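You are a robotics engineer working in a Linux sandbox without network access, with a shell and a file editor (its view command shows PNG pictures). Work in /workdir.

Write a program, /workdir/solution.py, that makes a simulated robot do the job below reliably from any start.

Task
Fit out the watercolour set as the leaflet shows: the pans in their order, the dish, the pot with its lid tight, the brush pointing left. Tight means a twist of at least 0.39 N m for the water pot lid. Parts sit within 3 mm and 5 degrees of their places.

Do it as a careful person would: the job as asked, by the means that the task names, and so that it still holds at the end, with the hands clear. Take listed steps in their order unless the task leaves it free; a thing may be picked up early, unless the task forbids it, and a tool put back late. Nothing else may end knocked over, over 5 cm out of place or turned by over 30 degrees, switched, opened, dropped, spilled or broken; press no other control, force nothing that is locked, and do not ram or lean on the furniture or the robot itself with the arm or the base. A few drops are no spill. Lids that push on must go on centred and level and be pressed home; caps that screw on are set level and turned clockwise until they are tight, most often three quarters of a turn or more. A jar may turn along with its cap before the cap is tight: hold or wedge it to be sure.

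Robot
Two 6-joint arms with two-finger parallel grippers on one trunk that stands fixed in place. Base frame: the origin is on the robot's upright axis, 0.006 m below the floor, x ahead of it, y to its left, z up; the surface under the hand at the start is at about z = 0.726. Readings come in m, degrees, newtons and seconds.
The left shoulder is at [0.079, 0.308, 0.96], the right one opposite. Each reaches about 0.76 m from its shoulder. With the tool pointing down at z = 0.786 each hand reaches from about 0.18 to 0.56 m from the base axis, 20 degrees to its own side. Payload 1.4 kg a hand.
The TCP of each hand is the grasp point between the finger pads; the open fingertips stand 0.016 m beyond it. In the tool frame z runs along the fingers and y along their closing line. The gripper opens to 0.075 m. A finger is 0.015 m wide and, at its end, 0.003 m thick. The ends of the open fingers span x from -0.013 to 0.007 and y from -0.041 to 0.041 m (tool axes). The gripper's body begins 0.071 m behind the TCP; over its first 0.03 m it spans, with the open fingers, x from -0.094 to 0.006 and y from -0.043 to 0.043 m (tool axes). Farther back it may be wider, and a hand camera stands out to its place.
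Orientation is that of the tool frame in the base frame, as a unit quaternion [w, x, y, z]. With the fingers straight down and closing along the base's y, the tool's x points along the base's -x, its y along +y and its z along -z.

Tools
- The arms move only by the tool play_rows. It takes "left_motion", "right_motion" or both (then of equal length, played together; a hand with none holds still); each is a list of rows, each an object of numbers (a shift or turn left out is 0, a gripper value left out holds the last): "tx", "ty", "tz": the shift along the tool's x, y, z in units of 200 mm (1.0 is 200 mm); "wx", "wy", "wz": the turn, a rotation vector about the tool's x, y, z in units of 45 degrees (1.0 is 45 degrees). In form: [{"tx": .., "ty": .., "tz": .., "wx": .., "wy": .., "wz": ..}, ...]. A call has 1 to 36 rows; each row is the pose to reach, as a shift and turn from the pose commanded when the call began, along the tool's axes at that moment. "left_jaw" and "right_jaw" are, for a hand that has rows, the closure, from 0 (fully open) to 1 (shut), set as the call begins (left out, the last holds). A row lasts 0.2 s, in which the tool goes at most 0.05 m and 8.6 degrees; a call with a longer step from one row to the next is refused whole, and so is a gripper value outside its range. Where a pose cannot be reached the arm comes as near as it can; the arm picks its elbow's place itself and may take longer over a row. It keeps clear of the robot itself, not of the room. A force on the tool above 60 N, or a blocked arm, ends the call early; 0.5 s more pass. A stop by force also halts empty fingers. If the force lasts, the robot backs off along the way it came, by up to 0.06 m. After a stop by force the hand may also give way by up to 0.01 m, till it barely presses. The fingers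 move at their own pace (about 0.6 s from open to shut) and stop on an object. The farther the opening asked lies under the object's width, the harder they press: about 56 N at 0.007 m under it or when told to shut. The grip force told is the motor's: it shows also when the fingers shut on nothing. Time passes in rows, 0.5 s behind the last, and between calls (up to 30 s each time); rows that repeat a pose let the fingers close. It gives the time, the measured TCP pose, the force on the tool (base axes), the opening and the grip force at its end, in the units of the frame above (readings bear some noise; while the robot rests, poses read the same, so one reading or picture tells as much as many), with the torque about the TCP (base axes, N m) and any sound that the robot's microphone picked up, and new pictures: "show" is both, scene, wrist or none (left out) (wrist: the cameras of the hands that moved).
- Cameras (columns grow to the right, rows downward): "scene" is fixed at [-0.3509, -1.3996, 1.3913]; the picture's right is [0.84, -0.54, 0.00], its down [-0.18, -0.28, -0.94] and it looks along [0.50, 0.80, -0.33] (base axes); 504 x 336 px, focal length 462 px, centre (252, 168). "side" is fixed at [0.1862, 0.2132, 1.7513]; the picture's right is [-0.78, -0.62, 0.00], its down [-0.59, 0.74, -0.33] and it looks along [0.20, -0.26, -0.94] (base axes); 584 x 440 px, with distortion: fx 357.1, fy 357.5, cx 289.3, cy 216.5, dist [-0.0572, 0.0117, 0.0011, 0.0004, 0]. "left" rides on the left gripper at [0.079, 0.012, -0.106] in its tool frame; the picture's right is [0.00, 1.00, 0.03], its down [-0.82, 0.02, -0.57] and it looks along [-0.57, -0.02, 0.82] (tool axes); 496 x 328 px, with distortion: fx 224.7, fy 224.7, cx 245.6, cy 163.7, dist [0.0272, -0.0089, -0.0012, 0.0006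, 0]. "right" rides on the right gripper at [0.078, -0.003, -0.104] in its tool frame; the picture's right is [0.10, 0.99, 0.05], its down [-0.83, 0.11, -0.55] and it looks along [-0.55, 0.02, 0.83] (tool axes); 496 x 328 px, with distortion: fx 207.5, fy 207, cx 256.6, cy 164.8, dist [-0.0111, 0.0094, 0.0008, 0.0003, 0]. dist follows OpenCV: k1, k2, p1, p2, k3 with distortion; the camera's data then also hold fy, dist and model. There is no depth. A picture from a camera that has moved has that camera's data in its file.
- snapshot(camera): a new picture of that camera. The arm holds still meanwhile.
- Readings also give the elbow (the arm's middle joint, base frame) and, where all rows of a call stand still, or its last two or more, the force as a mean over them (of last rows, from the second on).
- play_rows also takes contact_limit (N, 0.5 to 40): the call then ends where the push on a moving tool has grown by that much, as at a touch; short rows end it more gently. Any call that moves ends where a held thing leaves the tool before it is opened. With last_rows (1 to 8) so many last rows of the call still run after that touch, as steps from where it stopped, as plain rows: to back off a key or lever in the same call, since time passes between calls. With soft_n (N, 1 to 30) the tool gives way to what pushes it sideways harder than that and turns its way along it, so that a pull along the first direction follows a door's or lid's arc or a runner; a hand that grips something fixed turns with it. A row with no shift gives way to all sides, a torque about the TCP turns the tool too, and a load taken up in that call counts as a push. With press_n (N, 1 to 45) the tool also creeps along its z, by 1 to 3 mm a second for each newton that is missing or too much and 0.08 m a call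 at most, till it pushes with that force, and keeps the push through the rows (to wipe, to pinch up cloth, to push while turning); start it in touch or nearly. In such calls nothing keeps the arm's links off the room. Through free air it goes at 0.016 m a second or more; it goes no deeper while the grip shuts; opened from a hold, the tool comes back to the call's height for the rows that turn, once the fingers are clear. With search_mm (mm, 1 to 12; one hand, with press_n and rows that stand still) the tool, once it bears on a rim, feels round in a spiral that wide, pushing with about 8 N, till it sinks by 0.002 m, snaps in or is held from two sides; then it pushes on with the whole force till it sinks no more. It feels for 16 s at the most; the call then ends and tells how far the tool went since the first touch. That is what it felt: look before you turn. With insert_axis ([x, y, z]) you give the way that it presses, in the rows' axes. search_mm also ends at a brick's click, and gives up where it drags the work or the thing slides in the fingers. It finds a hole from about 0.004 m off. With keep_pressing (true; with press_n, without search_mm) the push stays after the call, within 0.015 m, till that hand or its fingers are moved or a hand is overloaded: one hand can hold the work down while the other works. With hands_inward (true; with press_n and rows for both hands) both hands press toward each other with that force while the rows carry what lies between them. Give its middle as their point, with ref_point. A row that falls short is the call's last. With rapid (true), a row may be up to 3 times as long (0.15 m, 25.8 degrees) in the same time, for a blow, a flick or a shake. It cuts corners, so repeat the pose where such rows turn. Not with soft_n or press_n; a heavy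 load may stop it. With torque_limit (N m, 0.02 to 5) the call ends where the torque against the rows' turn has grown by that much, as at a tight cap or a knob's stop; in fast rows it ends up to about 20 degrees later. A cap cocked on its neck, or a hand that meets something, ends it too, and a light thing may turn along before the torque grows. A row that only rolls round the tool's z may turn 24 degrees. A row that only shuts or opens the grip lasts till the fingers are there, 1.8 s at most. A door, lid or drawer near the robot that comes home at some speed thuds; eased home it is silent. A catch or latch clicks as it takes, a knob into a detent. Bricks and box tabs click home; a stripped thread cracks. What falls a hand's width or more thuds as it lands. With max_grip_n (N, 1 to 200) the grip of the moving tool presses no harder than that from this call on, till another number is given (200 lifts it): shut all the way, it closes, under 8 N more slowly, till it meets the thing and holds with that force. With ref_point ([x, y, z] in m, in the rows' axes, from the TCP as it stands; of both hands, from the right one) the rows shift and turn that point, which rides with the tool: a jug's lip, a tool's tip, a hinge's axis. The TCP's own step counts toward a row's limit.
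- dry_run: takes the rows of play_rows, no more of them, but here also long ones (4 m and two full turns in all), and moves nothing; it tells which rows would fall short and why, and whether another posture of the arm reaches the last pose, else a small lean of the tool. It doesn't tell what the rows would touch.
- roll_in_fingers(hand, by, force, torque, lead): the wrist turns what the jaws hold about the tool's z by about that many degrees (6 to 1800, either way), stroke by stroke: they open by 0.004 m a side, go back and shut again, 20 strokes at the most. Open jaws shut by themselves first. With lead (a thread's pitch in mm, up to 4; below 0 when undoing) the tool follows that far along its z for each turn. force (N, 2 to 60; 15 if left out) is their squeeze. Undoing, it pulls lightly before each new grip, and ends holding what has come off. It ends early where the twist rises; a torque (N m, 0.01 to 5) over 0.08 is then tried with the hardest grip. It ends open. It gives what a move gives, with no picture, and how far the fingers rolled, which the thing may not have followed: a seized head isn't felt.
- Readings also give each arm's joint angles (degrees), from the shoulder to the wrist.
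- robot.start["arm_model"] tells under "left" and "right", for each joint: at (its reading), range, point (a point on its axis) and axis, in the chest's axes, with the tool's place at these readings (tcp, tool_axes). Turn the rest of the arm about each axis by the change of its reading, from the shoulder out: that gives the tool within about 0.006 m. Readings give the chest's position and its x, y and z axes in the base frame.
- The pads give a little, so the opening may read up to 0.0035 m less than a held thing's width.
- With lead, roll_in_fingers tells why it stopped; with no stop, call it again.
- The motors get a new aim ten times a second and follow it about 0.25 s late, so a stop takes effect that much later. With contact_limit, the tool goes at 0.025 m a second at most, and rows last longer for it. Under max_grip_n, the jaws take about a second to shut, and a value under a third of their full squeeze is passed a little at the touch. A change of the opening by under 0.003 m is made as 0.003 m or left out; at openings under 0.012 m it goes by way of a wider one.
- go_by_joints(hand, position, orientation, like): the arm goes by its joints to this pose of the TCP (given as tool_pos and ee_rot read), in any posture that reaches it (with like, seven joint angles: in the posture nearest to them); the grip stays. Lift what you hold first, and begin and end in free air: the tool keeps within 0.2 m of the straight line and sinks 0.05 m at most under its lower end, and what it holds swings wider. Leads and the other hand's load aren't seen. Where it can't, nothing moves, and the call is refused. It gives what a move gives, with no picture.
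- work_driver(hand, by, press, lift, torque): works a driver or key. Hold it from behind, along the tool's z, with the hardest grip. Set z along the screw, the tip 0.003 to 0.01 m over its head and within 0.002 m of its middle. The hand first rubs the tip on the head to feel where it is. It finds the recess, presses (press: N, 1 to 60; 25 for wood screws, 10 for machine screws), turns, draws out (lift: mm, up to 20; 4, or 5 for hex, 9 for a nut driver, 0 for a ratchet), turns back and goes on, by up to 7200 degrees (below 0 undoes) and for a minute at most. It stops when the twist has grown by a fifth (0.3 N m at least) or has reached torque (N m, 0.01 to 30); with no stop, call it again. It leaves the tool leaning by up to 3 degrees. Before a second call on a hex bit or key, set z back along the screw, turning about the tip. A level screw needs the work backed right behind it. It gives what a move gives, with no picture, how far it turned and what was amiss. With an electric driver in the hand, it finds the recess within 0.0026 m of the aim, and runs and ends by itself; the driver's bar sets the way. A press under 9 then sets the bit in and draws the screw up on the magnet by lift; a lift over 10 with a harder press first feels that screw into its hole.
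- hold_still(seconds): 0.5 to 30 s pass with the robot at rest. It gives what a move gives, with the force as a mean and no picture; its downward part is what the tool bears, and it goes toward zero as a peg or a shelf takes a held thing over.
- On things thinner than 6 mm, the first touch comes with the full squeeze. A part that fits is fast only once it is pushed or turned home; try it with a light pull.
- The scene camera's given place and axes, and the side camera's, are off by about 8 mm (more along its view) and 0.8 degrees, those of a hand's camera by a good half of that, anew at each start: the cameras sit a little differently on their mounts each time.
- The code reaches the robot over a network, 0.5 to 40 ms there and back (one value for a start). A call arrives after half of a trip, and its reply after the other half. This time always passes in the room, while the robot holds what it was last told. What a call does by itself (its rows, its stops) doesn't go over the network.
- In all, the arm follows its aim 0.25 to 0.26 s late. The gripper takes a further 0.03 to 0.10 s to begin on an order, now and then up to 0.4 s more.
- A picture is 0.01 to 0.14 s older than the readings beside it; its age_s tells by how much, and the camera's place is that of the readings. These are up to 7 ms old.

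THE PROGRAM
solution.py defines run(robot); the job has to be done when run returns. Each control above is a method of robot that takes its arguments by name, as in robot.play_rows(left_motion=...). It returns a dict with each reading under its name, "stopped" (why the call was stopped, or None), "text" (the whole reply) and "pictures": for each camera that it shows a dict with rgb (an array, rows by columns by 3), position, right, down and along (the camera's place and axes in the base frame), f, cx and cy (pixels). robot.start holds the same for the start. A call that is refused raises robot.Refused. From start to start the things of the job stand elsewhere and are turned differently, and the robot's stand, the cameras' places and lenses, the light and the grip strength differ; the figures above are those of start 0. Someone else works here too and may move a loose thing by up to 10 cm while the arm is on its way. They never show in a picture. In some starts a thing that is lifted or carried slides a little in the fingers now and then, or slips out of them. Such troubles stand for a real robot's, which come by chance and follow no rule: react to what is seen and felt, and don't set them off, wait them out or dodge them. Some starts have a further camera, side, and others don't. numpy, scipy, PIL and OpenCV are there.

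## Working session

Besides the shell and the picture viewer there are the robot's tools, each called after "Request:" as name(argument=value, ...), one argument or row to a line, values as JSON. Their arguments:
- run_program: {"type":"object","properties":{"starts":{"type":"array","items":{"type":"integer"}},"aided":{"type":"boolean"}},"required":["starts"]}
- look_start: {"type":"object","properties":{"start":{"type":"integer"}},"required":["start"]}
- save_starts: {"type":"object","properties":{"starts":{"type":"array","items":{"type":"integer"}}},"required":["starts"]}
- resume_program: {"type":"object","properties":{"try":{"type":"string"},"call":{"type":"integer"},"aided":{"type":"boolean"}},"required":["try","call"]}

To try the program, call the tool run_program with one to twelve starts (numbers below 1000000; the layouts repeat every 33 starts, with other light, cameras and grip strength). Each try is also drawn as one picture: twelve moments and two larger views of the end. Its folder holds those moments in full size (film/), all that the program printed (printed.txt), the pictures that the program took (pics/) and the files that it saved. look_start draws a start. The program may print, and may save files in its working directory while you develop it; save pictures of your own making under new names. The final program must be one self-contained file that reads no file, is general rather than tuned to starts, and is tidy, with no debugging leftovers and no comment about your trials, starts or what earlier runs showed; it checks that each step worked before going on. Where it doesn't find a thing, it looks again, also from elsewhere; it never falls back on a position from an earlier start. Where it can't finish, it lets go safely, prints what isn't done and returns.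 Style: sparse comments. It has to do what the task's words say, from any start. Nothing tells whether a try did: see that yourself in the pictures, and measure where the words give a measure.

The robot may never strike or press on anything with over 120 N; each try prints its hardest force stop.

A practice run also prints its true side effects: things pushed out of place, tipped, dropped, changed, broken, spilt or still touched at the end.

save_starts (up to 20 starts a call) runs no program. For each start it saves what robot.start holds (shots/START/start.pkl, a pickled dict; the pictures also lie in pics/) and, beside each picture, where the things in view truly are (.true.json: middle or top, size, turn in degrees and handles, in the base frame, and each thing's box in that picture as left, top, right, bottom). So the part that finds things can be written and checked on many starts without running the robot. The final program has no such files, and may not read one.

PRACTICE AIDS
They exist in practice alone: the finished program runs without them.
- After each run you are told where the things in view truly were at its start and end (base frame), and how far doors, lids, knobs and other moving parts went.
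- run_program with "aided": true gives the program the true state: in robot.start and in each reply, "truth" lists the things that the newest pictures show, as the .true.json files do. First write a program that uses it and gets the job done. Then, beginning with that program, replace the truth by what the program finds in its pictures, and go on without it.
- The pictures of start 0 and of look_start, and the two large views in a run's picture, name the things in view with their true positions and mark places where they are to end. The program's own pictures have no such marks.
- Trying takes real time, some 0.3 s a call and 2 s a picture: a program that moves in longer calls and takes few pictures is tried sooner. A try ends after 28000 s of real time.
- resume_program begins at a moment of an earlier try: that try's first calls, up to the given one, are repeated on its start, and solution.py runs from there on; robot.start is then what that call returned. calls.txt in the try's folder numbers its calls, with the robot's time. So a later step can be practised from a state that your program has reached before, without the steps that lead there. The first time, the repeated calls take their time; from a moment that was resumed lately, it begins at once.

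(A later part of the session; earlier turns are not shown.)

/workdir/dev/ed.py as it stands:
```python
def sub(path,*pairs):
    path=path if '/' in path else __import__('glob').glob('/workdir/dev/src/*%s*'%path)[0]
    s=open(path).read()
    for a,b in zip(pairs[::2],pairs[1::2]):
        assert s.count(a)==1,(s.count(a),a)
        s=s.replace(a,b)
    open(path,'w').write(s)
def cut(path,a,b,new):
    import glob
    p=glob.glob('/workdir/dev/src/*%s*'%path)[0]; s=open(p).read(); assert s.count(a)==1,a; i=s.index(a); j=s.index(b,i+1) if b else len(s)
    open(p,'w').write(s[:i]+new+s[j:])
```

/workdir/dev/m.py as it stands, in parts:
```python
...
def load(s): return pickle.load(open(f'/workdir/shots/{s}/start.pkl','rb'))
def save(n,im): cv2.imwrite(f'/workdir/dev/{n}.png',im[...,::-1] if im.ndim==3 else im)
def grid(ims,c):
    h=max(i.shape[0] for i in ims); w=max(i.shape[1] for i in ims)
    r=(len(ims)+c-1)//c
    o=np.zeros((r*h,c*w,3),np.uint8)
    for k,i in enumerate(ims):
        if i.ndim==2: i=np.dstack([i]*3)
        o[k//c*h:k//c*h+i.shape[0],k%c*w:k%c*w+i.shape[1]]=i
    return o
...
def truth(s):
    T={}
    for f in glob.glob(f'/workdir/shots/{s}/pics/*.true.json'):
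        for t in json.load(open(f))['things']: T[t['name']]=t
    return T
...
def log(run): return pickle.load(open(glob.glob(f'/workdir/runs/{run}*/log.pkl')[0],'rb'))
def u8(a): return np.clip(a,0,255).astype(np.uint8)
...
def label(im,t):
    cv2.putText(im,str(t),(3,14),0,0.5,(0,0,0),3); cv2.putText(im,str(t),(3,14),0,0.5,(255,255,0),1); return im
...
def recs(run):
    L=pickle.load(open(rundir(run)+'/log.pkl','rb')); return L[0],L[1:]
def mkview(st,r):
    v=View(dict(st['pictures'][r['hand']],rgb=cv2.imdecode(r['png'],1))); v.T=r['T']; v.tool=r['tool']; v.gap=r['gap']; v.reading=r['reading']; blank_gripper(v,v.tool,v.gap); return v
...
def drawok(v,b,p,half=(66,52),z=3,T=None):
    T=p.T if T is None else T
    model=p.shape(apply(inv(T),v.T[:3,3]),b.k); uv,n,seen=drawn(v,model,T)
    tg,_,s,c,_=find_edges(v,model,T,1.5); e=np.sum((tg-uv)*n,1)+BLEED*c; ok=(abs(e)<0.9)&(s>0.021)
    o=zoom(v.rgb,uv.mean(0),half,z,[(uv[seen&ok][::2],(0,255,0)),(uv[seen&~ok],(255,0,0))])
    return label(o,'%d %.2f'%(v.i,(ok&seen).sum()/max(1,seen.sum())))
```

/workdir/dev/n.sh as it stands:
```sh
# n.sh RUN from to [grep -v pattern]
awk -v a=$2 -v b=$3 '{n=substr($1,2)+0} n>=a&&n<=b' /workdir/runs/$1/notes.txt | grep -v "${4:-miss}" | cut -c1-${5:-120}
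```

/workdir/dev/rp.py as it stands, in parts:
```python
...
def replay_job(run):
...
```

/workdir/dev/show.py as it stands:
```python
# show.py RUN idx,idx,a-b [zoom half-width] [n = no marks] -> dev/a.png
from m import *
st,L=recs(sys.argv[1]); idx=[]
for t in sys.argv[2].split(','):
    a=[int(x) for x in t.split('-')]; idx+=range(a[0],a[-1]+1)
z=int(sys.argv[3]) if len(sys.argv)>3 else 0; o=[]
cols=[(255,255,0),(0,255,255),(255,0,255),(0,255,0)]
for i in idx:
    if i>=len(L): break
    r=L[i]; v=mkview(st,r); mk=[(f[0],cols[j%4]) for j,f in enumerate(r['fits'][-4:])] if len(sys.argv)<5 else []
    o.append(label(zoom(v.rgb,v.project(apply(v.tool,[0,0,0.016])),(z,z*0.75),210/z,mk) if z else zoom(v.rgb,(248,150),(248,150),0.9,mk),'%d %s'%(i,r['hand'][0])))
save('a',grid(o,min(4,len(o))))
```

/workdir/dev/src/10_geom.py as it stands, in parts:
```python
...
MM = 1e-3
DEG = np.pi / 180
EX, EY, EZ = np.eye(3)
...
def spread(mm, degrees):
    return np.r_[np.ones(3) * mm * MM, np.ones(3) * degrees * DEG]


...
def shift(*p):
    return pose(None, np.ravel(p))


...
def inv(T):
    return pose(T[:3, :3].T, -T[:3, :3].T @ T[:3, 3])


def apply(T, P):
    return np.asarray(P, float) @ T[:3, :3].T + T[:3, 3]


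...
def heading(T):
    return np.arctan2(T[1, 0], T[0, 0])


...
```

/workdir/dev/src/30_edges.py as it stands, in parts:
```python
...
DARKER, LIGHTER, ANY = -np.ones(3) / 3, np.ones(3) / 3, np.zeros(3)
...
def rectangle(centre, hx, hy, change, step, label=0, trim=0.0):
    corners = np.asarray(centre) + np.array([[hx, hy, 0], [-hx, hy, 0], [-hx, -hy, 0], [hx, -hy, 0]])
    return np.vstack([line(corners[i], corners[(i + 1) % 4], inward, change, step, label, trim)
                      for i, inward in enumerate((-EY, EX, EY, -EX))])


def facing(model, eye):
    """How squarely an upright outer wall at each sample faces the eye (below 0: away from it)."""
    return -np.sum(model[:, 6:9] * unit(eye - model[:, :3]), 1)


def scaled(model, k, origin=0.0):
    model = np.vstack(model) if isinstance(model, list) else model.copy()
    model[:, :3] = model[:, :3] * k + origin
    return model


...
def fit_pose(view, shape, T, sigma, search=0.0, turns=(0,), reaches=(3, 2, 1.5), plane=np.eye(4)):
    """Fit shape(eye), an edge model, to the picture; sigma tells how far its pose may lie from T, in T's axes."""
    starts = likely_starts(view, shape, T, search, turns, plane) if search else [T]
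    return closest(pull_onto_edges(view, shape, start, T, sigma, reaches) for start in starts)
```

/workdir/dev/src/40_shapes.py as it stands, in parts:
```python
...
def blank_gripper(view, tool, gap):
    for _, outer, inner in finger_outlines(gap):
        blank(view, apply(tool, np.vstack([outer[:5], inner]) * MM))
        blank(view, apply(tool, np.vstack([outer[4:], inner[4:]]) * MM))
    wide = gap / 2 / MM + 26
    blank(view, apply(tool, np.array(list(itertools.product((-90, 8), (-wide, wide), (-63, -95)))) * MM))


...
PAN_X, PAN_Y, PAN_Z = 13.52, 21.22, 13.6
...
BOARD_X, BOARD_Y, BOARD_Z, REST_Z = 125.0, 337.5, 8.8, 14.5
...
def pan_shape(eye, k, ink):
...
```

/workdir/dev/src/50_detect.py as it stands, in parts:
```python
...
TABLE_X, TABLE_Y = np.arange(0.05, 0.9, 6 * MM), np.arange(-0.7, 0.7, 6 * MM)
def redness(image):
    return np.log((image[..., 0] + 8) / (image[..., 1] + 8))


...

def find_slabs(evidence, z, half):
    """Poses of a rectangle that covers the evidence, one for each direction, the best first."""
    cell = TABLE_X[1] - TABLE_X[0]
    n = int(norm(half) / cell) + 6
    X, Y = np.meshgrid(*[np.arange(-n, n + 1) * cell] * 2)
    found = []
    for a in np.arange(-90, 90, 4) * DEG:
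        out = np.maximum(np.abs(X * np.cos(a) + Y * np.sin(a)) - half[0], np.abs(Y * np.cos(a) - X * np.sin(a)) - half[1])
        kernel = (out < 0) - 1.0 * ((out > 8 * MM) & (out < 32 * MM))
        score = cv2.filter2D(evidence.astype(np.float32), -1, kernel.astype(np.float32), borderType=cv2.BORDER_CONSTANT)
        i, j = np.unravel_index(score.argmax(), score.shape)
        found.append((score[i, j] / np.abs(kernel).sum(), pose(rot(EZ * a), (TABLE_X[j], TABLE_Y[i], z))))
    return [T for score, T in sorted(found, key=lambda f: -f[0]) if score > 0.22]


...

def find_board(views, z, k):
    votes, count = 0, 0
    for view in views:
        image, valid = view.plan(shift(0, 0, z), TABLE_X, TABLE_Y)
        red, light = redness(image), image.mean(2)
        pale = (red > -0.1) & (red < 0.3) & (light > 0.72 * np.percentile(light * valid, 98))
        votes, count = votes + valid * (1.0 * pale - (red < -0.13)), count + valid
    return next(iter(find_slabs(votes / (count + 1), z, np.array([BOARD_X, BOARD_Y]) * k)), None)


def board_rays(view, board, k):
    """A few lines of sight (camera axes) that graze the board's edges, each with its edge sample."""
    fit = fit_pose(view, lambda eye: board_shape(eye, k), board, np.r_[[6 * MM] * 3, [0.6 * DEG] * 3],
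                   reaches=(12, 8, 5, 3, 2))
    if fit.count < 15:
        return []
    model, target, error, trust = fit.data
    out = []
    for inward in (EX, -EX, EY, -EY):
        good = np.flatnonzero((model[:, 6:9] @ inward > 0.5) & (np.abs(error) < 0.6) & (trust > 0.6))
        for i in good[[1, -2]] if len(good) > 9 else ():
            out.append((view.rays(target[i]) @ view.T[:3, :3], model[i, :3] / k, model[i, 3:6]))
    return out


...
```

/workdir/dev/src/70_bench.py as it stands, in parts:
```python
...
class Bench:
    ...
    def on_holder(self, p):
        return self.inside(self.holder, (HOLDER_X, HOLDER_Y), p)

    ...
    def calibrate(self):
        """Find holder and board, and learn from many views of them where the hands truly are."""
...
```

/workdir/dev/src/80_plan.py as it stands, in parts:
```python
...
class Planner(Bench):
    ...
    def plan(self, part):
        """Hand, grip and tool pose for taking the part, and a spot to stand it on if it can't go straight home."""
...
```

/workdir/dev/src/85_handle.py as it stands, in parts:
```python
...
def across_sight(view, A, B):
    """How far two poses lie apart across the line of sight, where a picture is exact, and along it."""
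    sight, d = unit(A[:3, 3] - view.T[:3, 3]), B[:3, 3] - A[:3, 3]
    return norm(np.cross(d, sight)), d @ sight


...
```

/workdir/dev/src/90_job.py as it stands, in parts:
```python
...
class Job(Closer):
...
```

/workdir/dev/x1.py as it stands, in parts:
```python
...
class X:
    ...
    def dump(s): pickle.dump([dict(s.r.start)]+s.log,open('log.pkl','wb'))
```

View /workdir/dev/a.png

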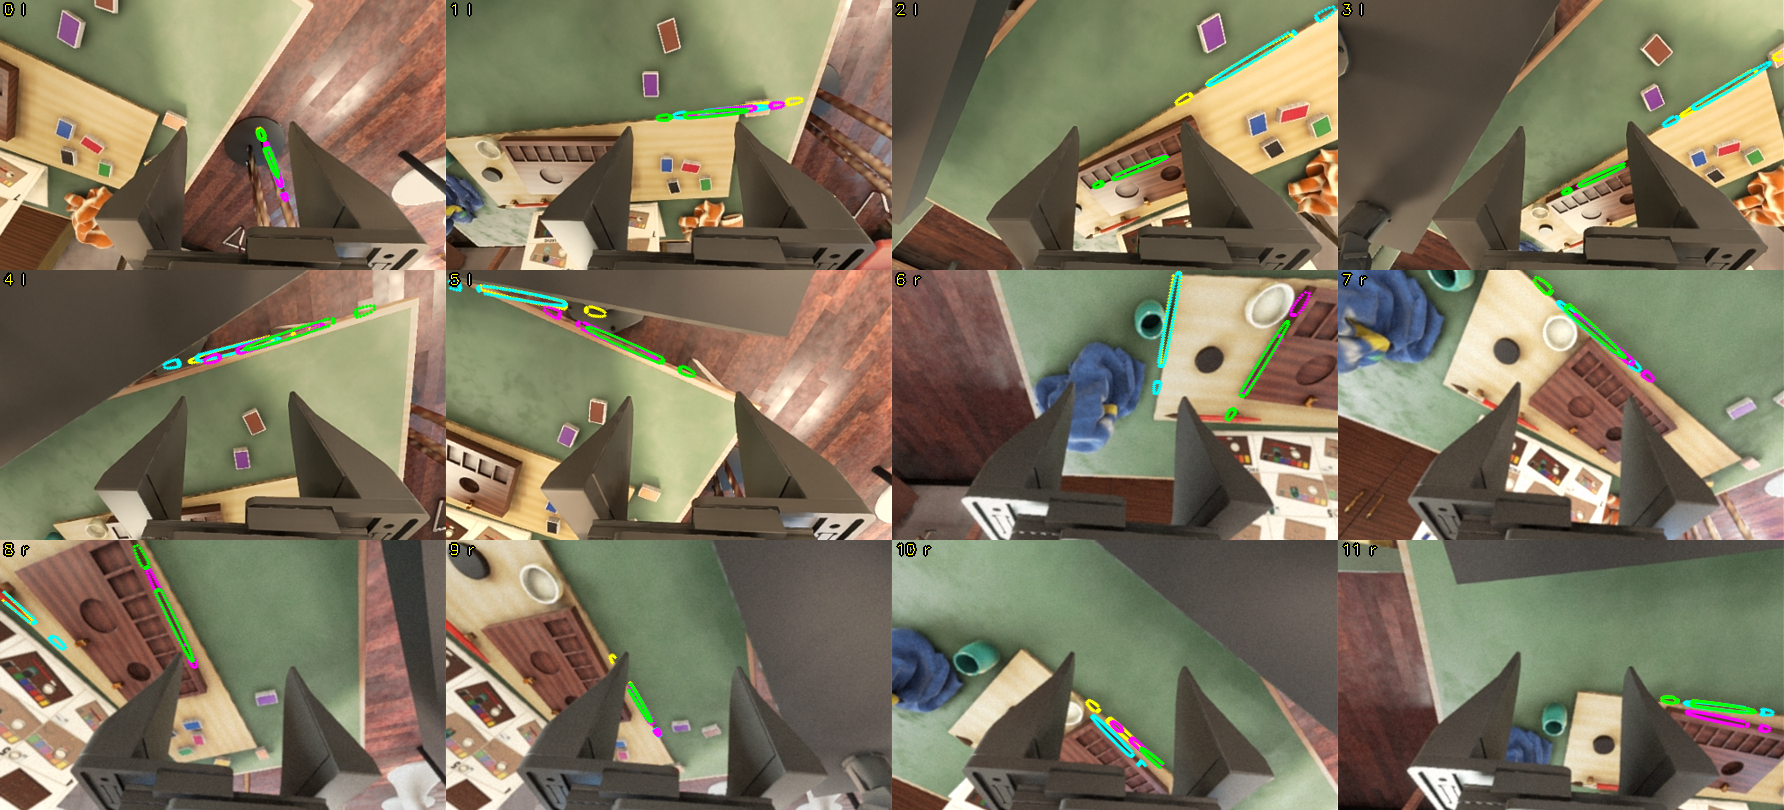

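```bash
cd /workdir/dev; cp -r src /tmp/src_bak3; cat ed.py; cat > tb.py <<'E'
from rp import *
import m
class Stop(Exception): pass
out={}
for s in (0,1,2,3,4,5,6,9,10,11):
    def fb(views,z,k):
        out[s]=([v.plan(shift(0,0,z),TABLE_X,TABLE_Y) for v in views],z,k,b.holder); out[s]=([(u8(i),v) for i,v in out[s][0]],)+out[s][1:]; raise Stop
    m.find_board=fb; b=replay_job('022_start%d'%s)
    try: b.calibrate()
    except Stop: pass
pickle.dump(out,open('/tmp/plans.pkl','wb'))
E
python3 tb.py; cat > tb2.py <<'E'
from m import *
out=pickle.load(open('/tmp/plans.pkl','rb')); ims=[]
for s,(P,z,k,H) in out.items():
    votes=count=0
    for image,valid in P:
        image=image.astype(np.float32)
        warm=(redness(image)+0.4*np.log(image[...,0]+8))*valid
        around=cv2.blur(warm,(15,15))/(cv2.blur(valid*1.0,(15,15))+1e-6)
        votes,count=votes+valid*np.tanh((warm-around)/0.1),count+valid
    ev=votes/(count+1); ims.append(label(u8(np.dstack([ev*127+127]*3)),s))
save('a',cv2.resize(grid(ims,10),None,fx=1.3,fy=1.3))
E
python3 tb2.py
```

```text
def sub(path,*pairs):
    path=path if '/' in path else __import__('glob').glob('/workdir/dev/src/*%s*'%path)[0]
    s=open(path).read()
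    for a,b in zip(pairs[::2],pairs[1::2]):
        assert s.count(a)==1,(s.count(a),a)
        s=s.replace(a,b)
    open(path,'w').write(s)
def cut(path,a,b,new):
    import glob
    p=glob.glob('/workdir/dev/src/*%s*'%path)[0]; s=open(p).read(); assert s.count(a)==1,a; i=s.index(a); j=s.index(b,i+1) if b else len(s)
    open(p,'w').write(s[:i]+new+s[j:])
```

View /workdir/dev/a.png

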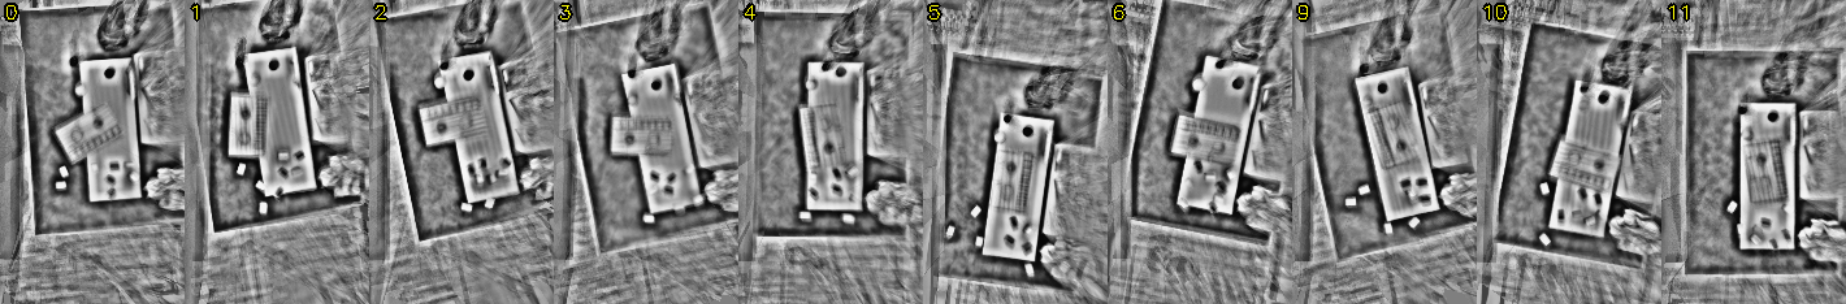

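```bash
cd /workdir/dev; python3 - <<'E'
from ed import *
cut('50_','def find_board','def board_rays','''def find_board(views, z, k):
    """It is warmer and lighter than the table around it."""
    votes, count = 0, 0
    for view in views:
        image, valid = view.plan(shift(0, 0, z), TABLE_X, TABLE_Y)
        warm = (redness(image) + 0.4 * np.log(image[..., 0] + 8)) * valid
        around = cv2.blur(warm, (15, 15)) / (cv2.blur(valid * 1.0, (15, 15)) + 1e-6)
        votes, count = votes + valid * np.tanh((warm - around) / 0.1), count + valid
    return next(iter(find_slabs(votes / (count + 1), z, np.array([BOARD_X, BOARD_Y]) * k, 0.1)), None)


''')
sub('50_','def find_slabs(evidence, z, half):','def find_slabs(evidence, z, half, least=0.22):','if score > 0.22]','if score > least]')
E
cat > tb2.py <<'E'
from m import *
out=pickle.load(open('/tmp/plans.pkl','rb'))
class V:
    def __init__(s,a): s.a=a
    def plan(s,*a): return s.a[0].astype(np.float32),s.a[1]
for s,(P,z,k,H) in out.items():
    B=find_board([V(a) for a in P],z,k); t=truth(s)['watercolour work board']; h=truth(s)['walnut paint holder']
    print(s,(B[:2,3]-t['centre'][:2])*1000,round(heading(B)/DEG-t['yaw'],1)%180-90,(H[:2,3]-h['centre'][:2])*1000,h['tilt'])
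E
python3 tb2.py; sh n.sh 022_start2 100 160 | grep -v "holder\|stage\|sink\|AT\|assign \(yel\|ora\|red\|pur\)" | sed 's/np.float64//; s/array//g; s/\(\.[0-9][0-9]\)[0-9]*/\1/g' | cut -c1-110| head -60; python3 show.py 022_start2 109,126,127,128,129,146,151,181
```

```text
0 [-7.  6.] -1.0 [0.739 5.558] 0
1 [-5.  7.] 4.0 [4.071 4.937] 4
2 [-29.  12.] 2.0 [-16.57    6.027] 4
3 [-9. 11.] 4.0 [-0.728  9.626] 0
4 [-11.  17.] 4.0 [-2.734 16.179] 0
5 [-15.   8.] -1.0 [-9.46   5.423] 0
6 [-13.   5.] -1.0 [-2.931  0.382] 0
9 [-13.   1.] -1.0 [-6.793  2.443] 0
10 [-10.  12.] 1.0 [-4.132 13.722] 0
11 [-2. -9.] 1.0 [ 0.626 -8.081] 0
#100 purple pan 1 103 [ 0.13 -0.02 -0.26 0.01 0. 0.05] loose 0.01 0.61
#100 TRY purple pan [-1 -1 0] off [-0.04 0.73 0.09]
#101 purple pan 0.97 76 [-0.14 0.02 0.14 0.01 0. 0.29] loose 0.01 1.14
#101 DONE True
#102 purple pan 1 94 [-0.69 0.03 0.8 0. -0. 0.29] loose 0.05 1.89
#102 HOME purple pan 0.10 -1.05 0.28 [0.69 0.11 0.79]
#102 plan blue pan 4.1 2.16 inf 0.03 left pitch 50 width 42.3 [407.57 37.74 739.87]
#103 blue pan 0.95 114 [ 7.21 5.06 2.7 -0. -0. 1.61] loose 0.02 0.88
#103 plan blue pan 4.2 2.25 inf 0.03 left pitch 50 width 42.3 [407.57 37.74 739.87]
#104 blue pan 0.99 118 [ 1.82 1.68 0.89 -0. -0. 0.41] loose 0.03 1.06
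#105 blue pan 0.89 106 [ 0.48 -1.74 1.12 -0.01 -0. -0.8 ] loose 0.10 1.91
#105 reach 16.3 [ 3.49 -1.91 6.27 0.05 -0.4 -0.91]
#106 blue pan 0.92 110 [ 1.07 -0.02 -0.27 -0. -0. 0.84] loose 0.02 1.06
#106 reach 16.3 [ 0.35 -0.23 1.48 -0.17 -0.17 0.97]
#107 blue pan 0.72 86 [ 3.41 -4.63 -0.67 -0. 0. 1.37] loose 0.05 1.52
#107 reach 0 [ 2.97 -5.15 -1.18 -0.31 -0.31 1.24]
#108 blue pan 0.63 75 [11.69 -9.32 -0.53 -0. -0. -7.73] loose 0.10 0.67
#108 reach 0 [-3.85 -1.36 -1.05 0. 0.17 -7.5 ]
#109 blue pan 0.11 13 [-5.34 9.53 0.18 -0. 0.01 18.69] loose 0.21 37.6
#109 TROUBLE the blue pan isn't where it was
#110 assign blue pan 1 False
#110 assign green pan 1 False
#110 assign brown pan 1 False
#110 assign black pan 1 False
#113 assign blue pan 0.08 ((12.51), ([678.42, 54.74, 748.64]), ([0.33, 0.42, 0.93]))
#113 assign green pan 0.51 ((3.39), ([723.48, -2.94, 743.71]), ([0.32, 0.38, 0.32]))
#113 assign brown pan 0.10 ((6.38), ([622.1 , 132.33, 748.64]), ([0.86, 0.63, 0.52]))
#113 assign black pan -0.09 ((4.5), ([572.89, 57.14, 748.64]), ([0.26, 0.25, 0.25]))
#113 plan blue pan 3.76 1.88 inf 0.03 left pitch 47 width 42.3 [407.57 37.74 739.87]
#114 blue pan 1 119 [-0.59 2.62 3.32 -0. -0. 0.15] loose 0.04 1
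#115 blue pan 0.84 100 [-1.27 -1.52 -1.82 -0. -0. -0.78] loose 0.00 5.13
#115 reach 16.3 [ 0.24 -2.01 -2.94 -0.25 -0.31 -1.02]
#116 blue pan 0.88 104 [ 0.15 0.41 0.06 -0. -0. 1.2 ] loose -0.03 4.44
#116 reach 0 [-0.76 -0.05 -0.94 -0.06 0.03 1.01]
#116 gap 41.1 42.3
#117 blue pan 0.82 94 [ 6.29 -4.45 -0.64 0.01 -0. 1.19] loose 0.15 2.36
#118 blue pan 0.74 80 [-5.49 -0.64 1.39 -0.02 -0. -1. ] loose 0.24 3.01
#118 plan blue pan 0.03 0.00 0.03 0.03 right pitch 10 width 42.3 False
#119 blue pan 1 119 [ 0.33 -0.98 1.42 0. -0. 0.1 ] loose 0.01 0.89
#120 blue pan 1 119 [-0.77 0.73 0.43 0. -0. 0.01] loose 0.00 0.63
#120 reach 16.3 [-0.28 1.07 -0.44 0.05 -0.09 0.15]
#121 blue pan 1 114 [-0.58 0.83 -0.06 -0. -0. 0.55] loose -9.39e-05 0.43
#121 reach 0 [-0.39 1.48 0.21 0.18 -0.09 0.48]
#121 gap 41.5 42.3
#122 blue pan 1 110 [ 1.52 0.04 0.82 -0. -0. -0.02] loose 0.00 0.63
#122 entry [-1 -1 0] 0.46 [0. 0. 0.05 0.08]
#123 blue pan 1 110 [-0.18 0.06 0.4 -0.02 -0.01 -0.1 ] loose 0.00 0.71
#124 blue pan 1 110 [ 0.14 -0.04 -0.3 0. 0. 0.02] loose 0.00 0.61
#124 TRY blue pan [-1 -1 0] off [-0.06 -1.24 0.44]
#125 blue pan 1 87 [-0.02 0.04 -0.1 0. -0. 0.05] loose -0.00 0.56
#125 DONE True
#126 blue pan 1 94 [-0.71 0.21 0.79 0. -0. 0.19] loose 0.04 1.75
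#126 HOME blue pan 0.17 -1.07 0.19 [ 0.74 -0.06 0.79]
#126 TROUBLE no way to bring the green pan to its place
#127 assign blue pan 1 False
#127 assign green pan 1 False
#127 assign brown pan 1 False
#127 assign black pan 1 False
#130 assign blue pan 1 False
#130 assign green pan 0.51 ((2.39), ([703.76, -39.86, 747.15]), ([0.26, 0.34, 0.3 ]))
```

View /workdir/dev/a.png

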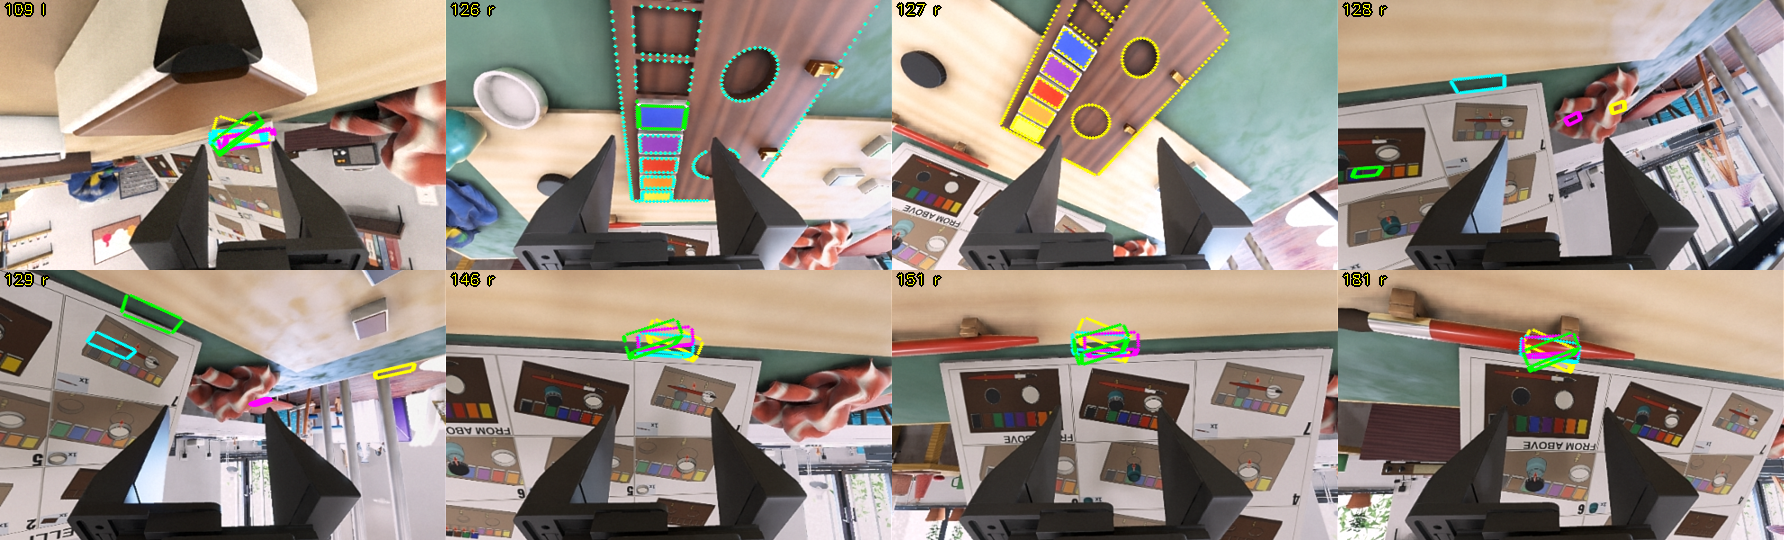

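```bash
cd /workdir/dev; cat > n.sh <<'E'
# n.sh RUN from to [grep -v pattern] [width]
awk -v a=$2 -v b=$3 '{n=substr($1,2)+0} n>=a&&n<=b' /workdir/runs/$1/notes.txt | grep -v " miss " | grep -v "${4:-xxxx}" | sed 's/np.float64//; s/array//g; s/\(\.[0-9][0-9]\)[0-9]*/\1/g; s/[()]//g' | cut -c1-${5:-110}
E
cat > tt.py <<'E'
from m import *
for n,t in truth(int(sys.argv[1])).items():
    if 'size' in t: print(n[:14],(np.array(t['centre'])*1000).astype(int),int(t['yaw']),t['tilt'],end='; ')
print()
E
python3 tt.py 11; sh n.sh 022_start11 39 42; python3 show.py 022_start11 40,41,42,49,54,56,100,149 90
```

```text
walnut paint h [524  96 740] -97 0; yellow paint p [486 362 729] -56 0; orange paint p [622 272 729] -48 0; red paint pan [471 407 729] 136 0; purple paint p [372 258 721] -148 0; blue paint pan [614 386 729] 159 0; green paint pa [519 326 729] -75 0; brown paint pa [410 358 729] 171 0; black paint pa [558 432 729] -22 0; mixing dish [441 -75 731] -33 0; water pot [ 426 -187  746] 63 0; red paint brus [ 642 -105  738] 91 0; water pot lid [ 561 -155  729] -146 0; watercolour wo [538 119 725] -89 0; 
#39 leaflet 17 [0 1 2 3 4 5 6 7]
#39 assign yellow pan 0.12 5.01, [489.11, 354.71, 737.07], [1.03, 0.98, 0.25]
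#39 assign orange pan 0.11 10.28, [623.89, 263.19, 737.07], [1.07, 0.56, 0.08]
#39 assign red pan 0.07 18.22, [475. , 400.59, 737.07], [1.03, 0.26, 0.16]
#39 assign purple pan 0.04 12.39, [374.92, 252.22, 728.3 ], [0.62, 0.24, 0.77]
#39 assign blue pan 0.16 3.70, [617.65, 377.53, 737.07], [0.26, 0.36, 0.94]
#39 assign green pan 0.05 17.03, [522.23, 317.74, 737.07], [0.24, 0.69, 0.37]
#39 assign brown pan 0.05 17.86, [413.59, 352.19, 737.01], [0.68, 0.39, 0.19]
#39 assign black pan 0.07 8.20, [562.18, 423.97, 737.07], [0.3 , 0.28, 0.28]
#39 assign dish 0.06 7.59, [441.05, -82.04, 740.82], [0.84, 0.81, 0.77]
#39 assign pot 0.07 7.22, [ 424.38, -194.64, 771.56], [0.16, 0.43, 0.45]
#39 assign lid 0.07 6.97, [ 559.47, -162.82, 736.01], [0.31, 0.3 , 0.29]
#39 assign brush 0.10 4.87, [ 641.69, -113.46, 737.97], [0.66, 0.33, 0.22]
#39 plan yellow pan 0.95 0.36 0.58 0.58 left pitch 20 width 26.9 False
#40 yellow pan 0.90 114 [ 0.82 -0.92 -0.78 -0. 0. -0.35] loose 0.03 1.59
#41 yellow pan 0.60 76 [-0.39 -0.81 0.56 0. -0. -0.52] loose 0.02 8.71
#41 reach 16.3 [-1.21 -0.8 0.47 -0.06 0.1 -0.31]
#42 yellow pan 0.50 64 [ 0.06 0.77 -0.02 0. -0. 0.15] loose 0.03 9.11
#42 TROUBLE the yellow pan isn't where it was
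```

View /workdir/dev/a.png

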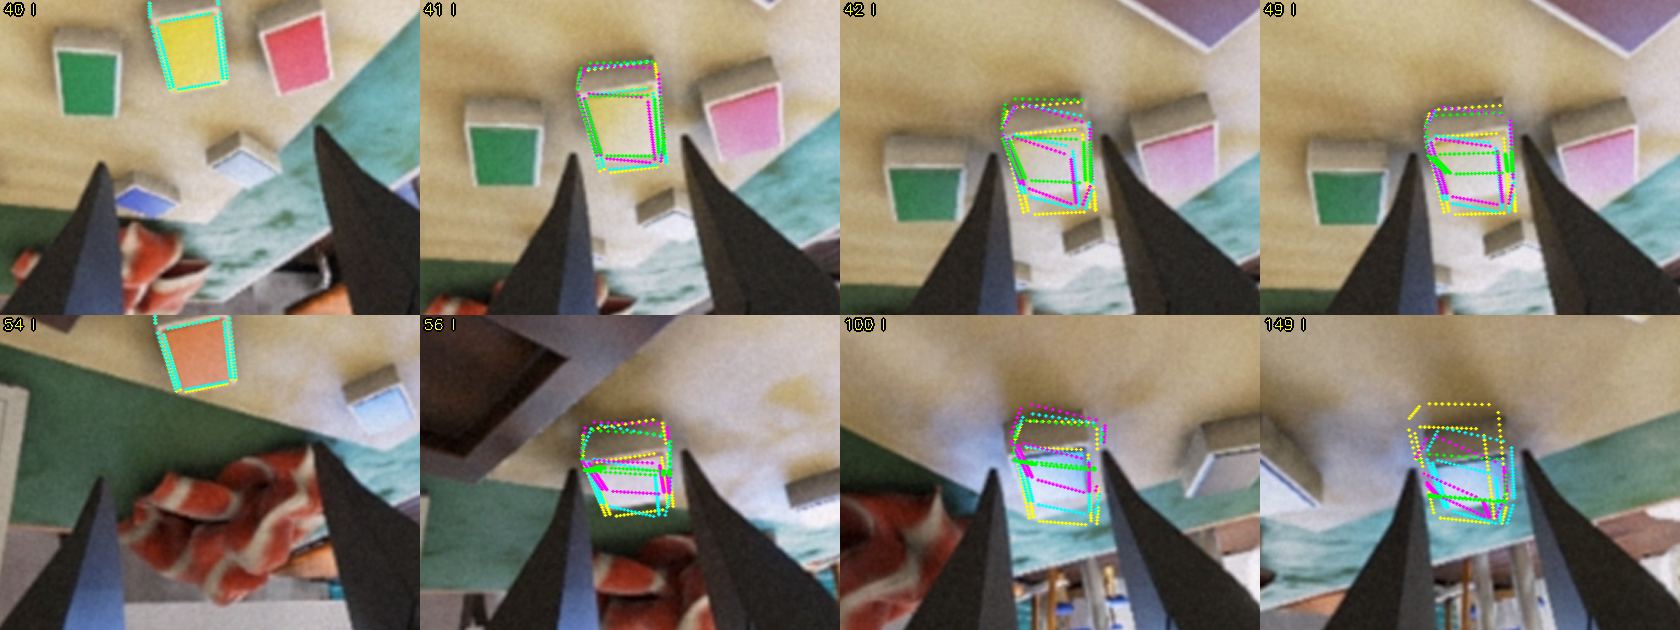

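```bash
cd /workdir/dev; sed -n 1,100p src/40_shapes.py; python3 show.py 022_start11 42,56,63,77,100,108,149,157 60 n
```

```text
# ---------------------------------------------------------------- shapes (mm, at scale 1)

FINGER_OUTER = np.array([[6.3, 2.3, 16], [6.4, 3.4, 10], [6.7, 5.07, 0], [6.85, 6.23, -8], [7, 7.75, -14],
                         [7.2, 12.24, -25], [7.5, 17.33, -38], [7.7, 21, -48], [7.7, 22, -64]])
FINGER_INNER = np.array([[6.3, 0, 16], [-5.4, 0, 16], [-9.4, 0, 12], [-19.6, 0, 0], [-28.2, 0, -14],
                         [-37.4, 0, -28], [-60, 0, -45], [-95, 0, -52]])

HOLDER_X, HOLDER_Y, HOLDER_Z = 135.0, 84.75, 21.0
POCKET_PITCH, POCKET_X, POCKET_Y, POCKET_ROW = 31.87, 14.0, 21.72, 50.15
DISH_SEAT, DISH_SEAT_R = (-53.1, -17.4), 26.7
POT_SEAT, POT_SEAT_R = (53.1, -17.4), 21.8
CRADLE_XS, CRADLE_Y, CRADLE_Z = (-27.1, 65.7), -68.55, 13.5


def finger_outlines(gap):
    for side in (-1, 1):
        yield side, *[(part + [0, gap / 2 / MM, 0]) * [1, side, 1] for part in (FINGER_OUTER, FINGER_INNER)]


def finger_shape(gap):
    parts = []
    for side, outer, inner in finger_outlines(gap):
        parts += [line(outer[i], outer[i + 1], -side * EY, DARKER, norm(outer[i] - outer[i + 1]) / 5) for i in range(6)]
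        parts += [line(inner[i], inner[i + 1], side * EY, DARKER, norm(inner[i] - inner[i + 1]) / 4) for i in range(5)]
        parts.append(edges([(outer[0] + inner[0]) / 2] * 4, EY, -EZ, DARKER))
    return scaled(parts, MM)


def blank(view, points, margin=2):
    """Mark the part of the picture that these points cover as hidden."""
    hull = cv2.convexHull(np.rint(view.project(points)).astype(np.int32))
    cv2.fillConvexPoly(view.free, hull, 0)
    cv2.polylines(view.free, [hull], True, 0, 2 * margin)


def blank_gripper(view, tool, gap):
    for _, outer, inner in finger_outlines(gap):
        blank(view, apply(tool, np.vstack([outer[:5], inner]) * MM))
        blank(view, apply(tool, np.vstack([outer[4:], inner[4:]]) * MM))
    wide = gap / 2 / MM + 26
    blank(view, apply(tool, np.array(list(itertools.product((-90, 8), (-wide, wide), (-63, -95)))) * MM))


def pocket_middle(i):
    return np.array([(i - 3.5) * POCKET_PITCH, POCKET_ROW, 0])


def holder_shape(eye, k):
    """The holder's frame lies in its top face, with the pockets toward +y and the dish toward -x."""
    top = rectangle((0, 0, 0), HOLDER_X, HOLDER_Y, ANY, 5, 20, 3)
    wall = facing(top, eye / k)
    foot = top[wall > 0.03]
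    foot[:, 2], foot[:, 9:12], foot[:, 12] = -HOLDER_Z, DARKER, 21
    top[wall > 0, 9:12] = LIGHTER
    parts = [top[(wall < -0.02) | (wall > 0.25)], foot]
    parts += [rectangle(pocket_middle(i), POCKET_X, POCKET_Y, DARKER, 5, i, 3) for i in range(8)]
    parts += [ring((*DISH_SEAT, 0), DISH_SEAT_R, DARKER, 36, 8), ring((*POT_SEAT, 0), POT_SEAT_R, DARKER, 36, 9)]
    return scaled(parts, k)


WHITER, TEALER = np.array([0.25, 0.2, 0.55]), np.array([-1.0, 0.3, 0.6])
PAN_X, PAN_Y, PAN_Z = 13.52, 21.22, 13.6
DISH_R, DISH_Z = 26.04, 17.36
LID_R, LID_Z = 21.6, 12.53
POT_R, POT_Z, JAR_Z = 21.22, 48.2, 52.0
DISH_PROFILE = np.array([[0.5, DISH_R], [16.5, 25.8]])  # depth under the top, radius
LID_PROFILE = np.array([[0.3, LID_R], [LID_Z, LID_R]])
POT_PROFILE = np.array([[0.1, 17.8], [8, 17], [17, POT_R], [45, 21]])
FOOT_PROFILE = np.array([[0, 19.6], [1.6, 21], [30, POT_R]])
BRUSH_R = 5.55
BRUSH_PROFILE = np.array([[-96.4, 0.2], [-88, 4.2], [-80, 5.4], [-72, 5.9], [-65.5, 4.7], [-34.4, 4.95], [10, 5.5],
                          [45, 5.2], [70, 4.55], [96.4, 2.4]])
BOARD_X, BOARD_Y, BOARD_Z, REST_Z = 125.0, 337.5, 8.8, 14.5


def paint_shape(eye, k, ink):
    paint = rectangle((0, 0, 0), 11.52, 19.38, ink, 1.6, 0, 1.5)
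    paint[facing(paint, eye / k) > 0, 2] = -0.3
    return scaled(paint, k)


def pan_shape(eye, k, ink):
    shell = rectangle((0, 0, -0.3), PAN_X, PAN_Y, WHITER, 2.2, 1, 2)
    wall = facing(shell, eye / k)
    shell[wall > 0.05, :3] += 0.3 * shell[wall > 0.05, 6:9] - 12.45 * EZ
    parts = [shell[wall > -0.45]]
    for sx, sy in itertools.product((-1, 1), repeat=2):
        shows_side, shows_end = sx * eye[0] > PAN_X * k, sy * eye[1] > PAN_Y * k
        if shows_side != shows_end:
            parts.append(line((sx * PAN_X, sy * PAN_Y, 0), (sx * (PAN_X - 0.3), sy * (PAN_Y - 0.3), -13),
                              -sy * EY if shows_side else -sx * EX, WHITER, 1.6, 2, 1.5))
    return np.vstack([paint_shape(eye, k, ink), scaled(parts, k)])


def silhouette(profile, eye, change, label=0, n=72):
    """The outline of a turned body, as seen from somewhere above it."""
    depth = np.linspace(profile[0, 0], profile[-1, 0], 40)
    radius = np.interp(depth, *profile.T)
    out = ring((0, 0, 0), 1, ANY, 180)[np.arange(181) % 180, :3]
    i = np.argmax((radius - (out @ eye)[:, None]) / (max(eye[2], 1) + depth), 1)
```

View /workdir/dev/a.png

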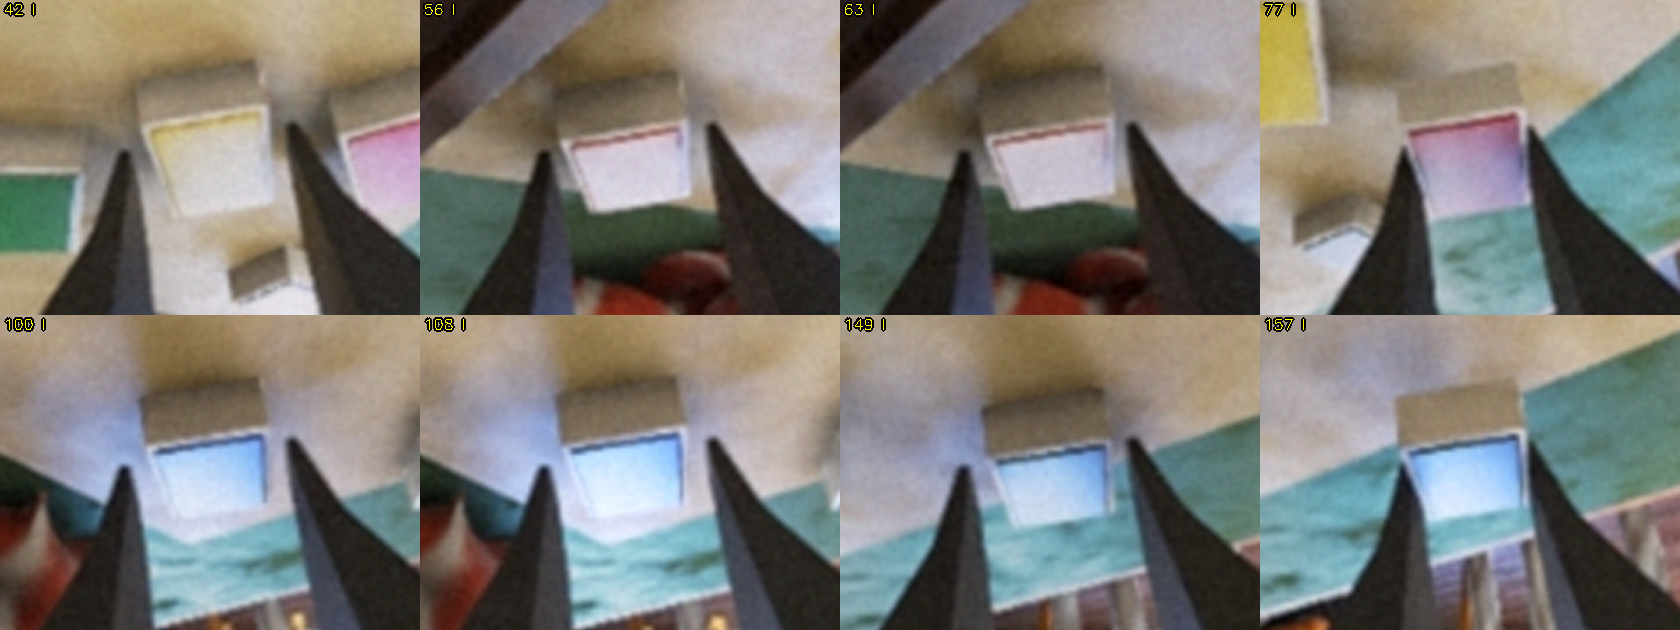

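```bash
cd /workdir/dev; python3 - <<'E'
from ed import *
sub('40_','def silhouette(','''def backlit_pan_shape(eye, k, ink):
    """Against the light the walls are dark, and glare whitens the far side of the paint."""
    model = pan_shape(eye, k, ink)
    top = scaled(rectangle((0, 0, -0.1), PAN_X, PAN_Y, LIGHTER, 1.8, 3, 1.5), k)
    walls = model[(model[:, 12] > 0) & (model[:, 2] < -k)]
    walls[:, 9:12] = DARKER
    return np.vstack([model[(model[:, 12] == 0) & (facing(model, eye) > -0.3)], top, walls])


def silhouette(''')
E
cat >> m.py <<'E'
def followed(run,pat='.'):
    st,L=recs(run); import copy
    class R: start=st
    b0=Job(R)
    for i,r in enumerate(L):
        for f in r.get('follow',[]):
            if not re.search(pat,f['name']): continue
            v=mkview(st,r); v.i=i; v.r=r; v.run=run; v.held=r['reply'][r['hand']+'_finger_force']>8
            if v.held: v.free[:]=1; blank_gripper(v,v.tool,v.gap+6*MM)
            b=copy.copy(b0); b.k=r['k']; v.hand=b.hands[r['hand']=='right']
            p=copy.copy([p for p in b.parts+[b.jar] if p.name==f['name']][0])
            p.T,v.oldT,b.holder,b.board,v.args=f['prior'],f['T'],f['holder'],f['board'],f['args']
            b.holding=lambda part,h=v.held: h
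            yield v,b,p
E
cat > tg.py <<'E'
from m import *
rows=[];ims=[]
for s in (11,2,4,6,3):
  for v,b,p in followed('022_start%d'%s,'pan'):
    fs=[]
    for sh in (pan_shape,backlit_pan_shape):
        def shape(eye):
            model=sh(eye,b.k,p.ink); P=apply(p.T,model[:,:3])
            return model[(b.on_holder(P)<0)|(apply(inv(b.holder),P)[:,2]>2.5*MM)]
        search=v.args[0][0]
        fs.append(fit_pose(v,shape,p.T,spread(p.give,p.play*EZ+0.03),search,np.array([0,-3,3,-6,6])*DEG if search>5*MM else (0,)))
    rows.append((s,v.i,fs[0].support,fs[1].support,fs[0].closeness,fs[1].closeness,*(np.array(across_sight(v,fs[0].T,fs[1].T))*1000)))
    if fs[0].support<0.62 and (s!=11 or v.i<160):
        p.shape=lambda e,k: backlit_pan_shape(e,k,p.ink); ims.append(drawok(v,b,p,(50,40),2.2,fs[1].T))
R=np.array(rows); np.set_printoptions(precision=2)
for lo,hi in ((0,.4),(.4,.55),(.55,.7),(.7,.8),(.8,.9),(.9,1.1)):
    q=R[(R[:,2]>=lo)&(R[:,2]<hi)]; print(lo,len(q),np.percentile(q[:,3],[10,50,90]),np.percentile(q[:,6],[50,90]),np.percentile(q[:,7],[10,50,90]))
save('a',grid(ims[:48],8))
E
python3 tg.py
```

```text
0 20 [0.1  0.51 0.68] [ 5.61 11.44] [-9.05  1.06  7.93]
0.4 54 [0.32 0.56 0.7 ] [ 5.67 17.17] [-33.73  -0.93  12.97]
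0.55 51 [0.46 0.7  0.8 ] [0.87 8.67] [-3.49  0.05 31.42]
0.7 62 [0.53 0.73 0.89] [0.26 1.  ] [-1.22 -0.3   0.86]
0.8 119 [0.5  0.72 0.87] [0.18 0.66] [-1.84 -0.38  0.87]
0.9 436 [0.39 0.66 0.97] [0.15 3.7 ] [-3.24 -0.41  0.65]
```

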